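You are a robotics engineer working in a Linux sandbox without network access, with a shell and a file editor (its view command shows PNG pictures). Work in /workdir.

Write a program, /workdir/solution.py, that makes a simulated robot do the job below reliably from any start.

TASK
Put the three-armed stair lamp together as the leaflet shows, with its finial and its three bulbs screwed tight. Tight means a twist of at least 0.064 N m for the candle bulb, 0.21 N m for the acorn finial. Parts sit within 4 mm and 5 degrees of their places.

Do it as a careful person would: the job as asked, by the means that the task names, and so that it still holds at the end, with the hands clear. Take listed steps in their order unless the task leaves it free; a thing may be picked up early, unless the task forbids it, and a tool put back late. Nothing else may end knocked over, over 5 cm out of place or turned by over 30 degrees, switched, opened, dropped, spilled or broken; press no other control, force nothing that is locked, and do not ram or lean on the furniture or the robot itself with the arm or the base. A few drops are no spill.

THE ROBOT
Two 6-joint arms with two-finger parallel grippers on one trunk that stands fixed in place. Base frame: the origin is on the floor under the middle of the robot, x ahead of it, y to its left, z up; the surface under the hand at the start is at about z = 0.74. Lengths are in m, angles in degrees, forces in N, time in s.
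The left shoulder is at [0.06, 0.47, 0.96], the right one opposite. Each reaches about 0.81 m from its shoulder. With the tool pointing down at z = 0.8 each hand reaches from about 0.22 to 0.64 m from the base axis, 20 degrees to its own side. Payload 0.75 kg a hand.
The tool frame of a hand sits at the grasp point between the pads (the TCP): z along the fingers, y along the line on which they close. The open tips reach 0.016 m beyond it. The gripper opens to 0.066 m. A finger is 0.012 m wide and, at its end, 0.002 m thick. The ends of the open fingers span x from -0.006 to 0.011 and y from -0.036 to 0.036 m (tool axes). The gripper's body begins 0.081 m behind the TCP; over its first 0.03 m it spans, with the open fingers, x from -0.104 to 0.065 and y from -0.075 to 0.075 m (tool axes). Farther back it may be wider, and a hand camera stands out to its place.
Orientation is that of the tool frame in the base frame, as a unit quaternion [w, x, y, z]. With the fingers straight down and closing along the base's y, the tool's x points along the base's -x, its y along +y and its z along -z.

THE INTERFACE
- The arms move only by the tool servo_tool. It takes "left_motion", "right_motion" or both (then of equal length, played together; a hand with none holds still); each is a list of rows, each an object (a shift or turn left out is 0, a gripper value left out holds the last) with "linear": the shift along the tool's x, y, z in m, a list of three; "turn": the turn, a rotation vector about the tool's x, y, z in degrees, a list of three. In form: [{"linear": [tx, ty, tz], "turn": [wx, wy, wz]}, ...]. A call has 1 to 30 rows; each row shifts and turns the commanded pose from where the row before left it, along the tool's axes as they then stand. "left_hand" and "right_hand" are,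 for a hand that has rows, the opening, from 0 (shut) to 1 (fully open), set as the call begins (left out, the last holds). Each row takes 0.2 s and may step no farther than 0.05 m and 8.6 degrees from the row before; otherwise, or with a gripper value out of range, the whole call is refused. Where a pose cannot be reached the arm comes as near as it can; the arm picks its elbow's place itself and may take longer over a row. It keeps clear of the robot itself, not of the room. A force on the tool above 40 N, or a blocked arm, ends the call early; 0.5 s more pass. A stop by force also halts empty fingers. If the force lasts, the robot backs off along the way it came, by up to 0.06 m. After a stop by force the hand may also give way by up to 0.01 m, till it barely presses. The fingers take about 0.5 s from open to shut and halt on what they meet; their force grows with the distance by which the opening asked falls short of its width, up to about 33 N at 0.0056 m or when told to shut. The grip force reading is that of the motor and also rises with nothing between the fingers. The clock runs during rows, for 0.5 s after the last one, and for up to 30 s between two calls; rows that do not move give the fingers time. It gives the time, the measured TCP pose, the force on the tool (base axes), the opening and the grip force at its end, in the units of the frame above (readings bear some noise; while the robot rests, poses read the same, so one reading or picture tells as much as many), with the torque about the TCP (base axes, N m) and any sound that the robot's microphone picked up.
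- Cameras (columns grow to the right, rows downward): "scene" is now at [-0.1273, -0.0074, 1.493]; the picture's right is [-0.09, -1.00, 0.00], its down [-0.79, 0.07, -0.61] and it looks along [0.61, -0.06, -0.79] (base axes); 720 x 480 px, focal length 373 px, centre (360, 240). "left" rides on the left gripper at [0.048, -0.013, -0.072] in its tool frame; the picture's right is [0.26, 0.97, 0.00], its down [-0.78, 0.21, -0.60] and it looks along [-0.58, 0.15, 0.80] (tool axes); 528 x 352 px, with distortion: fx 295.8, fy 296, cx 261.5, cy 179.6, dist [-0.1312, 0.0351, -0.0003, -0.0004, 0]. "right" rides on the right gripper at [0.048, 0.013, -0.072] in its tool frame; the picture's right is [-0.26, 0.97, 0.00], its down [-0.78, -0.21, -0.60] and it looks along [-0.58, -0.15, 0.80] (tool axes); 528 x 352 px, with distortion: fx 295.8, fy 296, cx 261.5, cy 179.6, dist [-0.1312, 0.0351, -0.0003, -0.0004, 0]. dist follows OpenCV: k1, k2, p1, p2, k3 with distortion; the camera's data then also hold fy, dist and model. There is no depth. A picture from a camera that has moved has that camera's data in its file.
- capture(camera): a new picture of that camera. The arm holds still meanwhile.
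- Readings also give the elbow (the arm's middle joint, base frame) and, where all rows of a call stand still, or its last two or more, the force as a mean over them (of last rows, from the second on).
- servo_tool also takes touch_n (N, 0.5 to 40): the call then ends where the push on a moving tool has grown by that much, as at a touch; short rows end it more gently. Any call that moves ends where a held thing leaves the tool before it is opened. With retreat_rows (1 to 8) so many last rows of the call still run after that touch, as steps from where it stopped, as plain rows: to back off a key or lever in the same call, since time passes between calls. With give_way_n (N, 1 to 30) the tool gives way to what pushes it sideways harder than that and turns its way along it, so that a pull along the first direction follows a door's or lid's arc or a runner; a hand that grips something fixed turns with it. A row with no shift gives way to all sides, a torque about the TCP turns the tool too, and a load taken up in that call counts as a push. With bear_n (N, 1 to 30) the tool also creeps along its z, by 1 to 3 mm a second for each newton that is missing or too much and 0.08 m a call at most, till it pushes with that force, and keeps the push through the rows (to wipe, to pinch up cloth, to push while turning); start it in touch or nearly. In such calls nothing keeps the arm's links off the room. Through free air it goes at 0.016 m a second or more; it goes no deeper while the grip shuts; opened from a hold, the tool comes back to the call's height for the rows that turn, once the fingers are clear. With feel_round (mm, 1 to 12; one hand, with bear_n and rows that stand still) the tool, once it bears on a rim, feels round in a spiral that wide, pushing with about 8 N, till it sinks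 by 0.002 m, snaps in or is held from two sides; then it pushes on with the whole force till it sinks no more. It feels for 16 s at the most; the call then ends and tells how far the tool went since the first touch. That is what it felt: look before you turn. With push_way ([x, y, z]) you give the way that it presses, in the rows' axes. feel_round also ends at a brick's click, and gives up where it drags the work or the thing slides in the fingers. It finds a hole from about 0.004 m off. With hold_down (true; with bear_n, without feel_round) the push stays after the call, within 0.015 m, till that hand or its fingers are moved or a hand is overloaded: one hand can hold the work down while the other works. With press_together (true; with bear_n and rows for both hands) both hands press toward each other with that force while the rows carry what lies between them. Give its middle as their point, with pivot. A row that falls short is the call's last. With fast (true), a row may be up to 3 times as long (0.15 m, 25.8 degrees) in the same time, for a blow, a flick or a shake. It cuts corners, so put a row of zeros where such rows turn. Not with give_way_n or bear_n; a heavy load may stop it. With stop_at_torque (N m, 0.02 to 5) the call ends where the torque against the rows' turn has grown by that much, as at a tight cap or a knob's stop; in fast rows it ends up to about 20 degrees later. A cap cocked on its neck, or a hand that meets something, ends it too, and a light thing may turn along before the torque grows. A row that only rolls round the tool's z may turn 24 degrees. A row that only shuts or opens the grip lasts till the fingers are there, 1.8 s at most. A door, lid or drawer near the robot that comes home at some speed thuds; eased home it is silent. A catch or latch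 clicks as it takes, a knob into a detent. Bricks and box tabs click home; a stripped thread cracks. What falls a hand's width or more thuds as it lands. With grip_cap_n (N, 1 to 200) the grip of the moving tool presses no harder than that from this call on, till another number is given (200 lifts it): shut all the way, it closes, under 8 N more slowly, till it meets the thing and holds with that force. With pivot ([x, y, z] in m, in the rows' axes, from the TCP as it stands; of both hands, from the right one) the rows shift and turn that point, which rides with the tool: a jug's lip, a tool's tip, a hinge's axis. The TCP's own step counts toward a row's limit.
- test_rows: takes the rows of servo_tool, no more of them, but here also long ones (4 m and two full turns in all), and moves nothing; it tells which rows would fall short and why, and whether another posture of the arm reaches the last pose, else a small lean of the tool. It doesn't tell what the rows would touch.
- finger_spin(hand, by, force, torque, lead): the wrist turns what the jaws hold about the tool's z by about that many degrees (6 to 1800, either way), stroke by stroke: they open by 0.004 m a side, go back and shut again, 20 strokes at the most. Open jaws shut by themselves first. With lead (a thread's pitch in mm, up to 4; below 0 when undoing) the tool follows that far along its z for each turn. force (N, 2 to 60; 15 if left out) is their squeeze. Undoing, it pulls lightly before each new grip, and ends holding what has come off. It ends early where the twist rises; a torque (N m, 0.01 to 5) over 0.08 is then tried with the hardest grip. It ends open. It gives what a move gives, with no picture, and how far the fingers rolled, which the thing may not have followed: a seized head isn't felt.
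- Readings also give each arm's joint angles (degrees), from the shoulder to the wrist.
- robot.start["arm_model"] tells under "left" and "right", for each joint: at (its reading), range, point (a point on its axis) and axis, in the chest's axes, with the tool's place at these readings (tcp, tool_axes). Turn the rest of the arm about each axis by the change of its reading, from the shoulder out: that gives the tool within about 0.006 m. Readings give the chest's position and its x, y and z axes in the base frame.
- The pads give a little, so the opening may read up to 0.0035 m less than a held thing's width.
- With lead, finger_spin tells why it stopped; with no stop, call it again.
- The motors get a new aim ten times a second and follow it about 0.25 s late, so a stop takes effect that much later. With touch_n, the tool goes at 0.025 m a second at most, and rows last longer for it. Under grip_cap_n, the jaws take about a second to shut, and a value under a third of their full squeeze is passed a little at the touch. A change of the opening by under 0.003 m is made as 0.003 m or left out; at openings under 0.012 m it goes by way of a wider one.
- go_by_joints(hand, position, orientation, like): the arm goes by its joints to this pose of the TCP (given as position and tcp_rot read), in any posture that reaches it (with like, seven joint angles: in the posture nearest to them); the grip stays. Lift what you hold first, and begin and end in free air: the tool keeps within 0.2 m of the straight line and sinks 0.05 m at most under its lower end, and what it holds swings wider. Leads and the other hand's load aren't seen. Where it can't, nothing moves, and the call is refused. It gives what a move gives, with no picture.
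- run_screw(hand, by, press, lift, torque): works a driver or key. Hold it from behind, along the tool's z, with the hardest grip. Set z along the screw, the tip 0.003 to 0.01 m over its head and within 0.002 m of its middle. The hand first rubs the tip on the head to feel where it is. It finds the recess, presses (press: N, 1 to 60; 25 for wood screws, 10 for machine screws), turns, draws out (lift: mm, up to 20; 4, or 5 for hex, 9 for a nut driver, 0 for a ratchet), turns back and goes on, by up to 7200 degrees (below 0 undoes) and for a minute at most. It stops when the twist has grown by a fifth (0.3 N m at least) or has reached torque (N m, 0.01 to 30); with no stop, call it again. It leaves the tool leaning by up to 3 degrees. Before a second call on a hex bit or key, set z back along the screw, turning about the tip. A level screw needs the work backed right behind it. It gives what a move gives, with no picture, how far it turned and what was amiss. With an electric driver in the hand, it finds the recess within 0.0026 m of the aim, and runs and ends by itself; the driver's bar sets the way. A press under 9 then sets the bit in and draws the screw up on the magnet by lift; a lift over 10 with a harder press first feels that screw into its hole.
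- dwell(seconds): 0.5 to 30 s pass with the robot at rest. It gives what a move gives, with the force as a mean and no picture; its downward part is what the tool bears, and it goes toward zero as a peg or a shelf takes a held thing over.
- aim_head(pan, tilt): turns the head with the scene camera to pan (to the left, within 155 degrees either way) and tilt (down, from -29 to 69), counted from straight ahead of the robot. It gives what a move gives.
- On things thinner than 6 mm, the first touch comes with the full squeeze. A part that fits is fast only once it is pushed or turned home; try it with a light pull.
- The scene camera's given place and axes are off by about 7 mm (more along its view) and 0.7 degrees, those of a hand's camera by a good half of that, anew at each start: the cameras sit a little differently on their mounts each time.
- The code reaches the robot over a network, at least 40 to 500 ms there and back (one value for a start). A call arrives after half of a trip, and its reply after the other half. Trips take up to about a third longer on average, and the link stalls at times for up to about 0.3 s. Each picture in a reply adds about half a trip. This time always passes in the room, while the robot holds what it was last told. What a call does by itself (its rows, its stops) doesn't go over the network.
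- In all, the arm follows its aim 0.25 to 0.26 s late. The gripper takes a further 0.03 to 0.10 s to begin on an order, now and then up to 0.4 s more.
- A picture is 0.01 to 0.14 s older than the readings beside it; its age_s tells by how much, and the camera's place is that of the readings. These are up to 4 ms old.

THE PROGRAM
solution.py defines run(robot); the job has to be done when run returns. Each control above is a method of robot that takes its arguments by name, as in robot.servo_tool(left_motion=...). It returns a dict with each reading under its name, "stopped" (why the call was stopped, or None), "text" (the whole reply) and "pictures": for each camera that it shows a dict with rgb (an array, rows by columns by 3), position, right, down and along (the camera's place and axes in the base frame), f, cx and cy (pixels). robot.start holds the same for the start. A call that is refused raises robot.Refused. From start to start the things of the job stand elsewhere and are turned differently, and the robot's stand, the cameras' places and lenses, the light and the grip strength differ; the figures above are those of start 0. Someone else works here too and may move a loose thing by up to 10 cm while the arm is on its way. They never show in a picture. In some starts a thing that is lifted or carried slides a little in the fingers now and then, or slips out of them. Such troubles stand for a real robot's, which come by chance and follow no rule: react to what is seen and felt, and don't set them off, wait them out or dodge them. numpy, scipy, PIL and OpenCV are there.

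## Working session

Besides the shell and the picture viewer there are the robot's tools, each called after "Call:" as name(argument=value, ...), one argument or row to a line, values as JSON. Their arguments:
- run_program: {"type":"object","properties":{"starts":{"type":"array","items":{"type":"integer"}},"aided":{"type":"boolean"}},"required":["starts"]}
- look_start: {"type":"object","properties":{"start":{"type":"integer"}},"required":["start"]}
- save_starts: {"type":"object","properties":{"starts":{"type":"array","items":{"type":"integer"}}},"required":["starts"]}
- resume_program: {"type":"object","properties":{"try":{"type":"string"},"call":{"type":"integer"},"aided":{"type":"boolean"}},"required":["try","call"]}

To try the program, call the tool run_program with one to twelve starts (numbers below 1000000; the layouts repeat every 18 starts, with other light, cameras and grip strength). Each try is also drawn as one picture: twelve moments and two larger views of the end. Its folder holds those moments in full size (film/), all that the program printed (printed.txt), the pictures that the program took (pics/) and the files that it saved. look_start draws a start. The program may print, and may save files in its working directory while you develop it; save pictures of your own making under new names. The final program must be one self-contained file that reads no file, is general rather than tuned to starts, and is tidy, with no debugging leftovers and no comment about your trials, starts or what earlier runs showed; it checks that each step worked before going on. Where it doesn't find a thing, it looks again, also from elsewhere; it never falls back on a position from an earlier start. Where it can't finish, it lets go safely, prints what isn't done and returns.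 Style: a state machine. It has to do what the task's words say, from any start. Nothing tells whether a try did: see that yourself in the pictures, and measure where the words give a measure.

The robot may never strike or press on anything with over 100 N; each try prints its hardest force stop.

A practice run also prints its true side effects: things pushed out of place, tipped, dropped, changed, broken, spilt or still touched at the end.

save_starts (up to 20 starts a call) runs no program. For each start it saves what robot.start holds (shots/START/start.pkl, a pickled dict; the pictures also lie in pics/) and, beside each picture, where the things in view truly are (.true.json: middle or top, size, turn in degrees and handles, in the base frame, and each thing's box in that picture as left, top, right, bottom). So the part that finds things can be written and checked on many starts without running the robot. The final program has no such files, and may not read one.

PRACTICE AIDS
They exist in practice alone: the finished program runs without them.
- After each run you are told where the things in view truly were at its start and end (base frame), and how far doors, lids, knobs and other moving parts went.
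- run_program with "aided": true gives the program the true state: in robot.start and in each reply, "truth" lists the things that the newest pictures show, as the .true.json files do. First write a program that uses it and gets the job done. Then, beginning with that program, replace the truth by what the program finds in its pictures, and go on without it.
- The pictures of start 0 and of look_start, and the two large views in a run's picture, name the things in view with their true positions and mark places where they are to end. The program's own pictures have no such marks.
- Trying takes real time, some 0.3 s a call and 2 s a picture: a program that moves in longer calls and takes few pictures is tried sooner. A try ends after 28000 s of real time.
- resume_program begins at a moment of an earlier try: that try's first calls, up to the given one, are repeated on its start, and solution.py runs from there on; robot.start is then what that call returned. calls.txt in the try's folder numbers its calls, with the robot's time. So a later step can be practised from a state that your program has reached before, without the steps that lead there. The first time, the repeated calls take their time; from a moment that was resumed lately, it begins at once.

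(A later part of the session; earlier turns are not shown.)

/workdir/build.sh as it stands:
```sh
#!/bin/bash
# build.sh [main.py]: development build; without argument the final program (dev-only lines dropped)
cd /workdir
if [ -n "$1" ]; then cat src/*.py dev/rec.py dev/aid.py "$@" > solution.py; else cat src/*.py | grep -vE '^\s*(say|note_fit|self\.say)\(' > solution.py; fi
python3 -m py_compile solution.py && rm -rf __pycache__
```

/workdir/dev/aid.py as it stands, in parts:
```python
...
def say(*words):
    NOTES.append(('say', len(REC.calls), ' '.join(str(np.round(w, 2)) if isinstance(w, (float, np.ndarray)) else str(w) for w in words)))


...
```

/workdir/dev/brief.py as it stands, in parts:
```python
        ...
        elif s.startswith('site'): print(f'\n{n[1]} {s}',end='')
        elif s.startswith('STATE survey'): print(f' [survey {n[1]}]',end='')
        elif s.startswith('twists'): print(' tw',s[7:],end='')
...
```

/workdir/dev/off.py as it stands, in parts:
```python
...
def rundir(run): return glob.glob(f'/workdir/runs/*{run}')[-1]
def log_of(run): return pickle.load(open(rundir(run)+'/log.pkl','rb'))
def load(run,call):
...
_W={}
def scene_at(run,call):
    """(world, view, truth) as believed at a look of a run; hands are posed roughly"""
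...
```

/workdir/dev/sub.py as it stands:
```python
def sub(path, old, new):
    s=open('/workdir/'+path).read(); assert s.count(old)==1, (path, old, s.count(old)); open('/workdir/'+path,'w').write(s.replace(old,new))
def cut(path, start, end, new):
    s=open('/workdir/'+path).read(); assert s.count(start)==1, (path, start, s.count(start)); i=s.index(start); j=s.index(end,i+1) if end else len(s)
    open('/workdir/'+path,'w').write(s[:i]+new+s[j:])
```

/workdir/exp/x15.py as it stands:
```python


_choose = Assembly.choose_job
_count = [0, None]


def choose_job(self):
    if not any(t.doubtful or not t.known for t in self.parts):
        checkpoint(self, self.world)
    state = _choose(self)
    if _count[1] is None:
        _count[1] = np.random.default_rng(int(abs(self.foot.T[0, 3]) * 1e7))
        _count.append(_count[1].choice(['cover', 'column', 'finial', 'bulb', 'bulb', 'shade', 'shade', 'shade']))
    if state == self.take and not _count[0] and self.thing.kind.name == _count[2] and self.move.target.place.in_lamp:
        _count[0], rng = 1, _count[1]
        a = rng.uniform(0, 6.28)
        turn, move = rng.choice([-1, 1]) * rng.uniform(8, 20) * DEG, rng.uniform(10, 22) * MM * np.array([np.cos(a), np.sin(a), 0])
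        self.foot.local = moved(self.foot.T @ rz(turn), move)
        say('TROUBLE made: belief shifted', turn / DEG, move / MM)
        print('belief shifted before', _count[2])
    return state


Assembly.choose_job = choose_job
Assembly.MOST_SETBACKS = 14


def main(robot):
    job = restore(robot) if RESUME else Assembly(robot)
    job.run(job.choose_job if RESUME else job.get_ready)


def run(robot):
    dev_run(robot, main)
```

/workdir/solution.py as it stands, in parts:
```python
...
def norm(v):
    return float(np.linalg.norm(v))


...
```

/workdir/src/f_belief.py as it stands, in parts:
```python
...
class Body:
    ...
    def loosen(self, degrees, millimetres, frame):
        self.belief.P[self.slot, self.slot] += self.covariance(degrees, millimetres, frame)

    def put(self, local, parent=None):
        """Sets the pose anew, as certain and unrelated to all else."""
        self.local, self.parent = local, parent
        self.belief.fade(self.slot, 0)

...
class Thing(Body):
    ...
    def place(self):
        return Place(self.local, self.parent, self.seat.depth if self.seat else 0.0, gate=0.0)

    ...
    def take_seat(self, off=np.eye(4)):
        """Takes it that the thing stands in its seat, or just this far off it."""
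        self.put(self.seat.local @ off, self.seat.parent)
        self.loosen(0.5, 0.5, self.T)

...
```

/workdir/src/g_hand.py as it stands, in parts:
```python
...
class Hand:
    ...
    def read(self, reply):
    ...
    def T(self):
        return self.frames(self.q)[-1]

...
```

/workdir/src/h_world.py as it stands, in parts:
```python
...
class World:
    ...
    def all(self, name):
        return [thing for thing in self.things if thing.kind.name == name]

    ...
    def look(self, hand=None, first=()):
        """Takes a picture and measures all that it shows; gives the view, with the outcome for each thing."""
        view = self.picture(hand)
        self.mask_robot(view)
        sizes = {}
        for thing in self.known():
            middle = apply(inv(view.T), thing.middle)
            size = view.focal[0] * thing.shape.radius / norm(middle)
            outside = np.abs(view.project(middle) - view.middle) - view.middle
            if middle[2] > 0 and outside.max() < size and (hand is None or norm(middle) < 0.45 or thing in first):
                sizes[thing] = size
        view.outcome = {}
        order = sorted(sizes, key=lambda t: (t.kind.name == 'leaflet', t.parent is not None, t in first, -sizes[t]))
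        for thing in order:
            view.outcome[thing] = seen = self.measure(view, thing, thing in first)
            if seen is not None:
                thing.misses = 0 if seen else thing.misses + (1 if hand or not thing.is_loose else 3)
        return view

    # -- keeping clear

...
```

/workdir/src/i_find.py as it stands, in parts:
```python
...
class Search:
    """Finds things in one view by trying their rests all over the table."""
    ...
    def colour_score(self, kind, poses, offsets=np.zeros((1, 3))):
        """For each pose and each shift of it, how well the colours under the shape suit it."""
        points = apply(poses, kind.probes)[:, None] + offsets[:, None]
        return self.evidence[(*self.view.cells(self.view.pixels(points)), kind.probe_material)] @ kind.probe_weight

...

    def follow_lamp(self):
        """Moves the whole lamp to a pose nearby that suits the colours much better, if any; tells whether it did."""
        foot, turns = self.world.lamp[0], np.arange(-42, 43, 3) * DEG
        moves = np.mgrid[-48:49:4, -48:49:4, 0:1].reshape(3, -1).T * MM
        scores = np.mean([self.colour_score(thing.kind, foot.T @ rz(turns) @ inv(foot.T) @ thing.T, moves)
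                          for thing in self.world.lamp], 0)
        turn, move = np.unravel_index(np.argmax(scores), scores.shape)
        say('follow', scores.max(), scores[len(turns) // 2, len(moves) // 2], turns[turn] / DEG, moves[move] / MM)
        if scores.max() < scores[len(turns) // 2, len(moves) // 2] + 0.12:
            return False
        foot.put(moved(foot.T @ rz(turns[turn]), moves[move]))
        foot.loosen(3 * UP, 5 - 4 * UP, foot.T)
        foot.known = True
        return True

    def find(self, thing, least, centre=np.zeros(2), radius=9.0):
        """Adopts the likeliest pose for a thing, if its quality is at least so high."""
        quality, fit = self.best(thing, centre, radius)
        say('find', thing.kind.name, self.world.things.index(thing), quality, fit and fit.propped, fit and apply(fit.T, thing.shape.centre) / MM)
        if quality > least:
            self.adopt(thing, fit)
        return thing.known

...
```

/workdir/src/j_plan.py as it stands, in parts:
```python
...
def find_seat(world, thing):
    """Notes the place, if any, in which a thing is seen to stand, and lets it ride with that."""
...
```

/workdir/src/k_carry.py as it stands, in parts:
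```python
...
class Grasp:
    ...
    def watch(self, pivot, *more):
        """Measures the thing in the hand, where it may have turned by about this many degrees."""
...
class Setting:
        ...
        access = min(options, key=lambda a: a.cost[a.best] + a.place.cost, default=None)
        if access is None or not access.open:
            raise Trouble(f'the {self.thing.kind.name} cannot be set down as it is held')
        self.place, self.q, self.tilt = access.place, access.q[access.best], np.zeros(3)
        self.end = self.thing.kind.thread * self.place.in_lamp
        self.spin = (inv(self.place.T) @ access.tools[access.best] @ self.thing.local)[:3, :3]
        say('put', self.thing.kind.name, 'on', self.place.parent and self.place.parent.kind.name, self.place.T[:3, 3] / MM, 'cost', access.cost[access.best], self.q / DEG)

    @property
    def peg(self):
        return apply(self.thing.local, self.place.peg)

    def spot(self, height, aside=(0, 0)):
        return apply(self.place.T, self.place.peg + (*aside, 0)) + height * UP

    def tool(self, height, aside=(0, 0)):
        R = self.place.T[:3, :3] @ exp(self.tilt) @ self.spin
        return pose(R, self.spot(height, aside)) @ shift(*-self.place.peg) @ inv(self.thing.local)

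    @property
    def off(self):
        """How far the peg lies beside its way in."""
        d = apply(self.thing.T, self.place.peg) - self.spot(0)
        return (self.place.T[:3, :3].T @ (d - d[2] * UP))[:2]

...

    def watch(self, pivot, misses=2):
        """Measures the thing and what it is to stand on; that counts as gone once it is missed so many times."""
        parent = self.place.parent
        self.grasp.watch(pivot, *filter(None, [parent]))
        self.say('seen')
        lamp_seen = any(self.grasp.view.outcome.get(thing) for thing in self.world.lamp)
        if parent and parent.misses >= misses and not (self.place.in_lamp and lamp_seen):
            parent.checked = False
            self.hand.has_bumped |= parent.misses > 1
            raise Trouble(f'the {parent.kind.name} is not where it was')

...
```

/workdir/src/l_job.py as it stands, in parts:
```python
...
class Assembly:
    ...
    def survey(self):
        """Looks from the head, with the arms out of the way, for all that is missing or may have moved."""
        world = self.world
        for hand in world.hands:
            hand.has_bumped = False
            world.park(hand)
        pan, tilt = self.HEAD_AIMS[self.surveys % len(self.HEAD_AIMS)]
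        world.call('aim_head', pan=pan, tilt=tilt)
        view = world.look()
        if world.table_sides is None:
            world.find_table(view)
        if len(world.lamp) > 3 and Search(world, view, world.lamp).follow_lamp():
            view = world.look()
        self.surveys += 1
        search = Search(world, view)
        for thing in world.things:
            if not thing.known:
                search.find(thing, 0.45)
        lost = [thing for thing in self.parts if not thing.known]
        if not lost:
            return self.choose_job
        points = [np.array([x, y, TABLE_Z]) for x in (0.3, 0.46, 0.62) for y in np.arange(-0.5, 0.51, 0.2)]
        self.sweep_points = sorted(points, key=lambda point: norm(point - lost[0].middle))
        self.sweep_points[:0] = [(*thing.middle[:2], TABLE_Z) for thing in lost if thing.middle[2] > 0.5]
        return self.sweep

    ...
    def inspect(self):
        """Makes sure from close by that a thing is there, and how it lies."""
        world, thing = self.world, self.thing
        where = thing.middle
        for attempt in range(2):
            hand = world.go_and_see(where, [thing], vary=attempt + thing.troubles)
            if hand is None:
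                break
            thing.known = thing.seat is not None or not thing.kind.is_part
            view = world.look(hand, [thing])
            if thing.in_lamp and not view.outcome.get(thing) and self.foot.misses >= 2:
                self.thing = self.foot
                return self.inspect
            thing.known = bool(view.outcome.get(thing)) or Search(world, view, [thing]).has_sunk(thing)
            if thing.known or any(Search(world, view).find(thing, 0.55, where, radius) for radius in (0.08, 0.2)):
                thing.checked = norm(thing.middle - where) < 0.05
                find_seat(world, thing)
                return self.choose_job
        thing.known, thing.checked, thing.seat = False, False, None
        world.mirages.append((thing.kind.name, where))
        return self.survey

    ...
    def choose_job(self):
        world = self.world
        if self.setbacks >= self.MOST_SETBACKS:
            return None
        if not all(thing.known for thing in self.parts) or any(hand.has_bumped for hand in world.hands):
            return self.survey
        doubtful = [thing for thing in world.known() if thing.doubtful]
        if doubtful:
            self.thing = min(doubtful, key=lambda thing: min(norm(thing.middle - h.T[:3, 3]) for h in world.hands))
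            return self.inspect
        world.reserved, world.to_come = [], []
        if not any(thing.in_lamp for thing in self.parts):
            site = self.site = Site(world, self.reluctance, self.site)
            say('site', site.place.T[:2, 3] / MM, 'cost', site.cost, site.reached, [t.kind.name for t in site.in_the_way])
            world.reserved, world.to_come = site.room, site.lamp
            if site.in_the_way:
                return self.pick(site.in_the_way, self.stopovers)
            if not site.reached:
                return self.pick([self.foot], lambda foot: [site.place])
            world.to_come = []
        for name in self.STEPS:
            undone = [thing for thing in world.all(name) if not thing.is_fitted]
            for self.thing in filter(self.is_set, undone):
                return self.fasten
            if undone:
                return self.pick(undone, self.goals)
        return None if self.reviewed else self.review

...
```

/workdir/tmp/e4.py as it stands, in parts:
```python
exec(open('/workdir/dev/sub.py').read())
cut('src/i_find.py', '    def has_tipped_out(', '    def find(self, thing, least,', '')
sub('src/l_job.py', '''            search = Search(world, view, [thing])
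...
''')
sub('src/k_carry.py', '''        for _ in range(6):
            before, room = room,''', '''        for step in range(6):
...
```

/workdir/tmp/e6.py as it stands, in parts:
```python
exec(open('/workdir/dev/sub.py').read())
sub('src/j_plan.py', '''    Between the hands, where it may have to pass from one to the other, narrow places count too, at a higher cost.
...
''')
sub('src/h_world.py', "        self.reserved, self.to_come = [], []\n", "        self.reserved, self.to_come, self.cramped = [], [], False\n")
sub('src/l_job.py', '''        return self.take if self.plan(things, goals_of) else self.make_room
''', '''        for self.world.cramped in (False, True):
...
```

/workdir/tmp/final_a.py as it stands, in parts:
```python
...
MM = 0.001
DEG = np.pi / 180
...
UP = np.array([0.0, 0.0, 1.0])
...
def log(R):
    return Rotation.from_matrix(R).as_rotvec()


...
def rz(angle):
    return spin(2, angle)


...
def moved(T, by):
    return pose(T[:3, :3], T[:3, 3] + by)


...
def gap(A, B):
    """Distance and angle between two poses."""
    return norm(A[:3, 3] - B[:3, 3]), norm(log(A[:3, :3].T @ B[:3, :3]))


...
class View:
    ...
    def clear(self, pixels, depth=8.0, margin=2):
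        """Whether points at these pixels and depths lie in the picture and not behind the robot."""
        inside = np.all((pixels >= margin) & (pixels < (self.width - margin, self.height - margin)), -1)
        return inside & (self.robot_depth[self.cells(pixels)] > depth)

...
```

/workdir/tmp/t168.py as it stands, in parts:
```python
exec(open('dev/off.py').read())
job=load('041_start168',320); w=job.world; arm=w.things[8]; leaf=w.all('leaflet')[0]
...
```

```bash
cd /workdir && cat > tmp/e.py <<'E'
exec(open('dev/sub.py').read())
sub('src/k_carry.py','''    def watch(self, pivot, misses=2):''','''    def watch(self, pivot, misses=3):''')
sub('src/k_carry.py','''        lamp_seen = any(self.grasp.view.outcome.get(thing) for thing in self.world.lamp)
        if parent and parent.misses >= misses and not (self.place.in_lamp and lamp_seen):
            parent.checked = False
            self.hand.has_bumped |= parent.misses > 1
''','''        if parent and parent.misses >= misses:
            parent.checked = False
''')
sub('src/h_world.py','''    @property
    def lamp(self):
        """The foot and all that stands on it."""
        return self.all('foot') + [thing for thing in self.things if thing.in_lamp]
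''','''    @property
    def frame(self):
        """The foot and its arms, once these are all in."""
        return (self.all('foot') + self.all('arm')) * all(arm.is_fitted for arm in self.all('arm'))

    @property
    def lamp_is_missed(self):
        return any(thing.misses >= 2 or (thing.parent is None and not thing.checked) for thing in self.frame)
''')
sub('src/h_world.py','''if hand or not thing.is_loose else 3)
''','''if hand or not thing.is_loose else 3)
            if seen and thing.is_fitted:
                thing.parent.misses = 0
''')
s=open('src/i_find.py').read()
a=s.index('    def follow_lamp(self):'); b=s.index('    def find(self, thing, least')
s=s[:a]+'''    def follow_lamp(self, parts):
        """Moves the foot with these parts to a pose nearby that suits the colours better; tells whether it did."""
        def seated(thing):
            return np.eye(4) if thing is foot else seated(thing.parent) @ thing.seat.local

        foot, turns = self.world.all('foot')[0], np.arange(-42, 43, 3) * DEG
        moves = np.mgrid[-48:49:4, -48:49:4, 0:1].reshape(3, -1).T * MM
        scores = np.mean([self.colour_score(part.kind, foot.T @ rz(turns) @ seated(part), moves) for part in parts], 0)
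        turn, move = np.unravel_index(np.argmax(scores), scores.shape)
        say('follow', scores.max(), scores[len(turns) // 2, len(moves) // 2], turns[turn] / DEG, moves[move] / MM)
        if scores.max() < scores[len(turns) // 2, len(moves) // 2] + 0.05:
            return False
        foot.put(moved(foot.T @ rz(turns[turn]), moves[move]))
        foot.loosen(3 * UP, 5 - 4 * UP, foot.T)
        for part in parts:
            if part.is_fitted:
                part.take_seat()
        return True

'''+s[b:]
open('src/i_find.py','w').write(s)
sub('src/l_job.py','''        if len(world.lamp) > 3 and Search(world, view, world.lamp).follow_lamp():
            view = world.look()
''','''        lamp = [thing for thing in self.parts if thing is self.foot or thing.in_lamp]
        if world.frame and Search(world, view, lamp).follow_lamp(lamp):
            view, self.foot.known = world.look(), True
        for thing in world.frame:
            thing.misses, self.foot.checked = 0, True
''')
sub('src/l_job.py','''            if thing.in_lamp and not view.outcome.get(thing) and self.foot.misses >= 2:
''','''            if thing.in_lamp and not attempt and world.lamp_is_missed:
                return self.survey
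            if thing.in_lamp and not view.outcome.get(thing) and self.foot.misses >= 2:
''')
sub('src/l_job.py','''        if not all(thing.known for thing in self.parts) or any(hand.has_bumped for hand in world.hands):
            return self.survey
''','''        has_bumped = any(hand.has_bumped for hand in world.hands)
        if has_bumped or world.lamp_is_missed or not all(thing.known for thing in self.parts):
            return self.survey
''')
E
python3 tmp/e.py; sed -n 80,112p src/l_job.py; python3 dev/lg.py 043_start190 0 2000 | grep -E "follow|TROUBLE|^[0-9]+ put cover|take cover" | cut -c1-150;  python3 dev/lg.py 043_start185 0 2000 | grep -E "follow|TROUBLE|regain|^[0-9]+ put shade|take shade|released" | tail -24| cut -c1-150
```

```text
        return self.choose_job

    def survey(self):
        """Looks from the head, with the arms out of the way, for all that is missing or may have moved."""
        world = self.world
        for hand in world.hands:
            hand.has_bumped = False
            world.park(hand)
        pan, tilt = self.HEAD_AIMS[self.surveys % len(self.HEAD_AIMS)]
        world.call('aim_head', pan=pan, tilt=tilt)
        view = world.look()
        if world.table_sides is None:
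            world.find_table(view)
        lamp = [thing for thing in self.parts if thing is self.foot or thing.in_lamp]
        if world.frame and Search(world, view, lamp).follow_lamp(lamp):
            view, self.foot.known = world.look(), True
        for thing in world.frame:
            thing.misses, self.foot.checked = 0, True
        self.surveys += 1
        search = Search(world, view)
        for thing in world.things:
            if not thing.known:
                search.find(thing, 0.45)
        lost = [thing for thing in self.parts if not thing.known]
        if not lost:
            return self.choose_job
        points = [np.array([x, y, TABLE_Z]) for x in (0.3, 0.46, 0.62) for y in np.arange(-0.5, 0.51, 0.2)]
        self.sweep_points = sorted(points, key=lambda point: norm(point - lost[0].middle))
        self.sweep_points[:0] = [(*thing.middle[:2], TABLE_Z) for thing in lost if thing.middle[2] > 0.5]
        return self.sweep

    def sweep(self):
        """Looks over the table with the hands' cameras, a stretch at a time, for the parts that are still missing."""
51 take cover 10 left pitch 30.0 yaw 195.0 cost 0.52 [  32.88   52.37   68.42   19.06   84.56 -140.19]
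66 put cover on None [ 360. -125.  740.] cost 0.36 [63.16 60.12 52.6  -5.91 39.64  4.67]
135 TROUBLE the left hand was stopped: stopped in row 4 (left hand): the held thing left the tool; the commanded pose is now the measured one
317 TROUBLE made: belief shifted 18.62 [ 16.64 -12.31   0.  ]
317 take cover 10 left pitch 30.0 yaw 180.0 cost 0.79 [ 60.47  63.27  46.1    7.34  45.53 -19.76]
328 put cover on foot [398.24 146.55 827.37] cost 0.68 [ 33.88  21.43 107.48  36.91  38.96 -77.08]
380 TROUBLE the foot is not where it was
383 TROUBLE the cover cannot be set down as it is held
386 TROUBLE the cover cannot be set down as it is held
389 TROUBLE the cover cannot be set down as it is held
392 put cover on None [516.06 -43.89 775.12] cost 0.6 [44.12 59.05 54.01 12.73 31.77 57.09]
412 follow 0.27 -0.06 -18.0 [-16.  12.   0.]
423 take cover 10 left pitch 37.5 yaw 330.0 cost 1.69 [ 51.71  67.14  40.95 -23.81  42.08  33.64]
435 put cover on foot [381.74 158.22 827.42] cost 0.82 [  28.79   38.72   79.42   31.16   85.09 -126.27]
586 TROUBLE the finial does not find its way in
885 TROUBLE the shade does not show in the fingers as it should
888 put shade on None [450.  -5. 740.] cost 0.36 [  54.24   53.54   54.53  -17.2    60.31 -115.02]
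891 regain (0.31463901501521585, array([ 29.96,  22.59,   1.8 , -24.89,  31.28,   6.5 ]))
891 TROUBLE the shade does not show in the fingers as it should
894 put shade on None [450.  -5. 740.] cost 0.47 [  51.12   47.75   65.88   -7.88   45.68 -150.31]
897 regain (0.33996710570119704, array([-26.93,  -0.85,  -3.28,  -1.04, -26.33,  -1.28]))
897 TROUBLE the shade does not show in the fingers as it should
905 released False None 0.5 []
909 follow 0.32 0.19 12.0 [-4. -4.  0.]
915 take shade 6 right pitch -22.5 yaw 210.0 cost 0.57 [ 17.47  55.17  51.85   9.79  50.73 166.52]
926 put shade on arm [325.67  50.19 827.45] cost 0.39 [  64.44   36.12   69.86   -7.03   54.25 -149.94]
953 released True [-0.18 -1.37 -1.28] 0.48 [([0.326, 0.05, 0.865], -128.0, 0, [0.825, 0.906])]
954 take shade 5 right pitch 0.0 yaw 30.0 cost 0.0 [ 23.81  10.88 130.42   4.35  38.39  -4.8 ]
967 put shade on None [330. -95. 740.] cost 0.0 [52.82 32.69 91.48  3.63 55.61 -5.26]
982 released True None 0.25 [([0.33, -0.097, 0.78], -60.0, 0, [0.74, 0.82])]
983 take shade 5 left pitch -22.5 yaw 120.0 cost 0.53 [  70.14   54.24   53.62  -18.5    53.1  -129.6 ]
1000 put shade on arm [291.6  238.25 827.01] cost 0.27 [ 34.6    9.25 114.24  19.14  67.09  52.9 ]
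1022 released True [-0.73 -0.02 -1.43] 0.83 [([0.294, 0.237, 0.865], 175.0, 0, [0.825, 0.906])]
1023 take shade 4 right pitch 120.0 yaw 0.0 cost 1.39 [ 46.99  54.51  64.46 -20.84  31.21  41.71]
1038 put shade on None [480.   -44.9  766.53] cost 2.28 [ 35.45  65.13  44.74  45.76  64.09 -65.5 ]
1054 released True None 87.65 [([0.477, -0.005, 0.767], -3.0, 88, [0.726, 0.809])]
1055 take shade 4 left pitch -52.5 yaw 180.0 cost 2.31 [ 41.24  55.63  63.29  38.27  41.62 -71.58]
1072 put shade on arm [468.38 175.88 827.17] cost 1.53 [17.54 37.48 87.02 56.33 69.04 63.96]
1095 released True [ 0.51 -0.56 -1.82] 0.86 [([0.47, 0.174, 0.865], 126.0, 0, [0.825, 0.906])]
```

```bash
cd /workdir && cat > tmp/e.py <<'E'
exec(open('dev/sub.py').read())
sub('src/h_world.py','''            if seen and thing.is_fitted:
                thing.parent.misses = 0
''','''        for thing in order:
            if view.outcome[thing] and thing.is_fitted:
                thing.parent.misses = 0
''')
sub('src/i_find.py','seated(thing.parent) @','seated(thing.seat.parent) @')
sub('src/i_find.py','np.arange(-42, 43, 3) * DEG','np.arange(-45, 46, 3) * DEG')
sub('src/i_find.py','np.mgrid[-48:49:4, -48:49:4, 0:1]','np.mgrid[-105:106:5, -105:106:5, 0:1]')
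sub('src/l_job.py','''        lamp = [thing for thing in self.parts if thing is self.foot or thing.in_lamp]
        if world.frame and Search(world, view, lamp).follow_lamp(lamp):
            view, self.foot.known = world.look(), True
        for thing in world.frame:
            thing.misses, self.foot.checked = 0, True
''','''        if world.frame:
            view = self.find_lamp(view)
''')
sub('src/l_job.py','''    def sweep(self):''','''    def find_lamp(self, view):
        """Makes sure where the lamp stands, which may have been pushed; gives the newest view."""
        world, lamp = self.world, [thing for thing in self.parts if thing is self.foot or thing.in_lamp]
        self.foot.known = self.foot.checked = True
        if Search(world, view, lamp).follow_lamp(lamp):
            view = world.look()
        for thing in world.frame:
            thing.misses = 0
        return view

    def sweep(self):''')
E
python3 tmp/e.py; cat > tmp/t.py <<'E'
exec(open('dev/off.py').read())
last=[]
def say(*a): last[:]=a
def lampify(w):
    for t in w.things: t.seat=None
    for nm in ('arm','cover','column','finial','bulb','shade'):
        for t in w.all(nm):
            if t.known: find_seat(w,t)
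rng=np.random.default_rng(int(sys.argv[1]))
import os
runs=[d[5:] for d in sorted(glob.glob('runs/03[1478]_*')+glob.glob('runs/04[01]_*')) if os.path.exists(d+'/log.pkl')][int(sys.argv[1])::2]
for run in runs:
    L=log_of(run); sv=[n[1] for n in L['notes'] if n[0]=='say' and n[2]=='STATE survey']
    pushes=[n[1] for n in L['notes'] if n[0]=='say' and n[2].startswith('take cover')]
    cs=[next((n[1] for n in L['notes'] if n[0]=='look' and n[2]=='scene' and n[1]>c),None) for c in sv if pushes and c>pushes[-1]][:2]
    for c in filter(None,cs):
        w,v,tr=scene_at(run,c); foot=w.all('foot')[0]; lampify(w)
        lamp=[t for t in w.things if t is foot or t.in_lamp]
        if len(lamp)<4: continue
        t0=time.time()
        F=foot.T.copy(); s=Search(w,v,lamp); s.follow_lamp(lamp); a=list(last); dt=time.time()-t0
        a0=rng.uniform(0,6.28); foot.put(moved(F@rz(rng.choice([-1,1])*rng.uniform(5,25)*DEG),rng.uniform(5,80)*MM*np.array([np.cos(a0),np.sin(a0),0])))
        ok=s.follow_lamp(lamp); g=gap(foot.T,F)
        print(run,c,len(lamp),f'stay {a[1]:.2f} {a[2]:.2f} d{a[1]-a[2]:.2f} {a[3]:.0f} {a[4][:2]} | moved d{last[1]-last[2]:.2f} {ok} err {g[0]/MM:.0f} mm {g[1]/DEG:.0f} deg {dt:.0f}s')
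    _W.clear()
E
(python3 tmp/t.py 0 > tmp/o1 2>&1 &  python3 tmp/t.py 1 > tmp/o2 2>&1; wait); cat tmp/o1 tmp/o2 | cut -c1-150
```

```text
037_start138 868 12 stay 0.30 0.24 d0.06 3 [-5.  0.] | moved d0.08 True err 4 mm 3 deg 7s
037_start138 893 12 stay 0.30 0.25 d0.05 3 [-5.  0.] | moved d0.45 True err 3 mm 4 deg 6s
038_start146 805 9 stay 0.34 0.33 d0.01 0 [-5.  0.] | moved d0.58 True err 4 mm 0 deg 5s
038_start146 819 9 stay 0.35 0.33 d0.02 0 [-5.  0.] | moved d0.32 True err 2 mm 1 deg 5s
040_start164 856 9 stay 0.33 0.33 d0.00 0 [0. 0.] | moved d0.42 True err 1 mm 1 deg 5s
```

```bash
cd /workdir && cat > tmp/e.py <<'E'
exec(open('dev/sub.py').read())
sub('src/i_find.py','''        say('follow', scores.max(), scores[len(turns) // 2, len(moves) // 2], turns[turn] / DEG, moves[move] / MM)
        if scores.max() < scores[len(turns) // 2, len(moves) // 2] + 0.05:
''','''        as_it_was = scores[np.abs(turns) < 4 * DEG][:, np.linalg.norm(moves, axis=1) < 6 * MM].max()
        say('follow', scores.max(), as_it_was, turns[turn] / DEG, moves[move] / MM)
        if scores.max() < as_it_was + 0.03:
''')
E
python3 tmp/e.py; sed -i "s/glob.glob('runs\/04\[01\]_\*')/glob.glob('runs\/04[01]_*')+glob.glob('runs\/043_*')/" tmp/t.py; (python3 tmp/t.py 0 > tmp/o1 2>&1 &  python3 tmp/t.py 1 > tmp/o2 2>&1; wait); cat tmp/o1 tmp/o2 | cut -c1-150; ./build.sh && python3 dev/lint.py | tail -4 | cut -c1-200; awk 'length>120' solution.py
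```

```text
037_start138 868 12 stay 0.30 0.30 d0.00 3 [-5.  0.] | moved d0.00 False err 6 mm 6 deg 6s
037_start138 893 12 stay 0.30 0.30 d0.00 3 [-5.  0.] | moved d0.45 True err 3 mm 4 deg 6s
038_start146 805 9 stay 0.34 0.34 d0.00 0 [-5.  0.] | moved d0.55 True err 4 mm 0 deg 4s
038_start146 819 9 stay 0.35 0.35 d0.00 0 [-5.  0.] | moved d0.27 True err 2 mm 1 deg 5s
040_start164 856 9 stay 0.33 0.33 d0.00 0 [0. 0.] | moved d0.40 True err 1 mm 1 deg 4s
043_start179 906 10 stay 0.34 0.03 d0.30 24 [ -5. -15.] | moved d0.40 True err 15 mm 23 deg 5s
043_start181 567 7 stay 0.29 0.18 d0.11 -18 [10.  5.] | moved d0.47 True err 13 mm 18 deg 3s
043_start183 566 7 stay 0.29 0.04 d0.26 18 [-10.  15.] | moved d0.39 True err 19 mm 16 deg 4s
043_start185 909 10 stay 0.32 0.25 d0.07 12 [0. 0.] | moved d0.34 True err 4 mm 10 deg 5s
043_start187 548 7 stay 0.31 0.21 d0.10 18 [-5.  0.] | moved d0.41 True err 6 mm 16 deg 4s
043_start189 532 7 stay 0.30 0.21 d0.09 -15 [-5.  0.] | moved d0.54 True err 3 mm 17 deg 5s
043_start189 540 7 stay 0.31 0.22 d0.09 -18 [0. 0.] | moved d0.32 True err 4 mm 16 deg 4s
043_start182 644 7 stay 0.33 0.19 d0.14 24 [-5.  0.] | moved d0.23 True err 6 mm 26 deg 4s
043_start184 564 7 stay 0.29 0.20 d0.08 -15 [10.  5.] | moved d0.48 True err 5 mm 17 deg 4s
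043_start184 906 9 stay 0.29 -0.00 d0.29 -42 [15. 20.] | moved d0.46 True err 23 mm 39 deg 4s
043_start186 1734 11 stay 0.33 0.33 d0.00 -3 [0. 5.] | moved d0.38 True err 5 mm 3 deg 6s
imports ['cv2', 'np', 'ndimage', 'ConvexHull', 'Rotation'] unused []
undefined []
undefined self attrs []
[(2879, "print(f'Setback: {trouble}.')"), (3172, "print(f'Setback: {trouble}.')"), (3174, "print('Not done: ' + ', '.join(undone) + '.' if undone else 'The lamp is togethe")]
```

```bash
cd /workdir && cat > tmp/e.py <<'E'
exec(open('dev/sub.py').read())
sub('src/i_find.py','''        for part in parts:
            if part.is_fitted:
                part.take_seat()
''','')
sub('src/l_job.py','''        if Search(world, view, lamp).follow_lamp(lamp):
            view = world.look()
        for thing in world.frame:
            thing.misses = 0
        return view
''','''        pushed = Search(world, view, lamp).follow_lamp(lamp)
        for thing in lamp:
            if thing.is_fitted and (pushed or thing.misses >= 2):
                thing.take_seat()
        view = world.look() if pushed else view
        for thing in world.frame:
            thing.misses = 0
        return view
''')
E
python3 tmp/e.py; ./build.sh && python3 dev/lint.py | tail -4 | cut -c1-200; ./build.sh exp/x15.py; rm -rf runs/0[0-2]*_start*/pics; df -h /workdir | tail -1
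```

```text
imports ['cv2', 'np', 'ndimage', 'ConvexHull', 'Rotation'] unused []
undefined []
undefined self attrs []
[(2876, "print(f'Setback: {trouble}.')"), (3172, "print(f'Setback: {trouble}.')"), (3174, "print('Not done: ' + ', '.join(undone) + '.' if undone else 'The lamp is togethe")]
/dev/vda        252G   45G   37G  56% /
```

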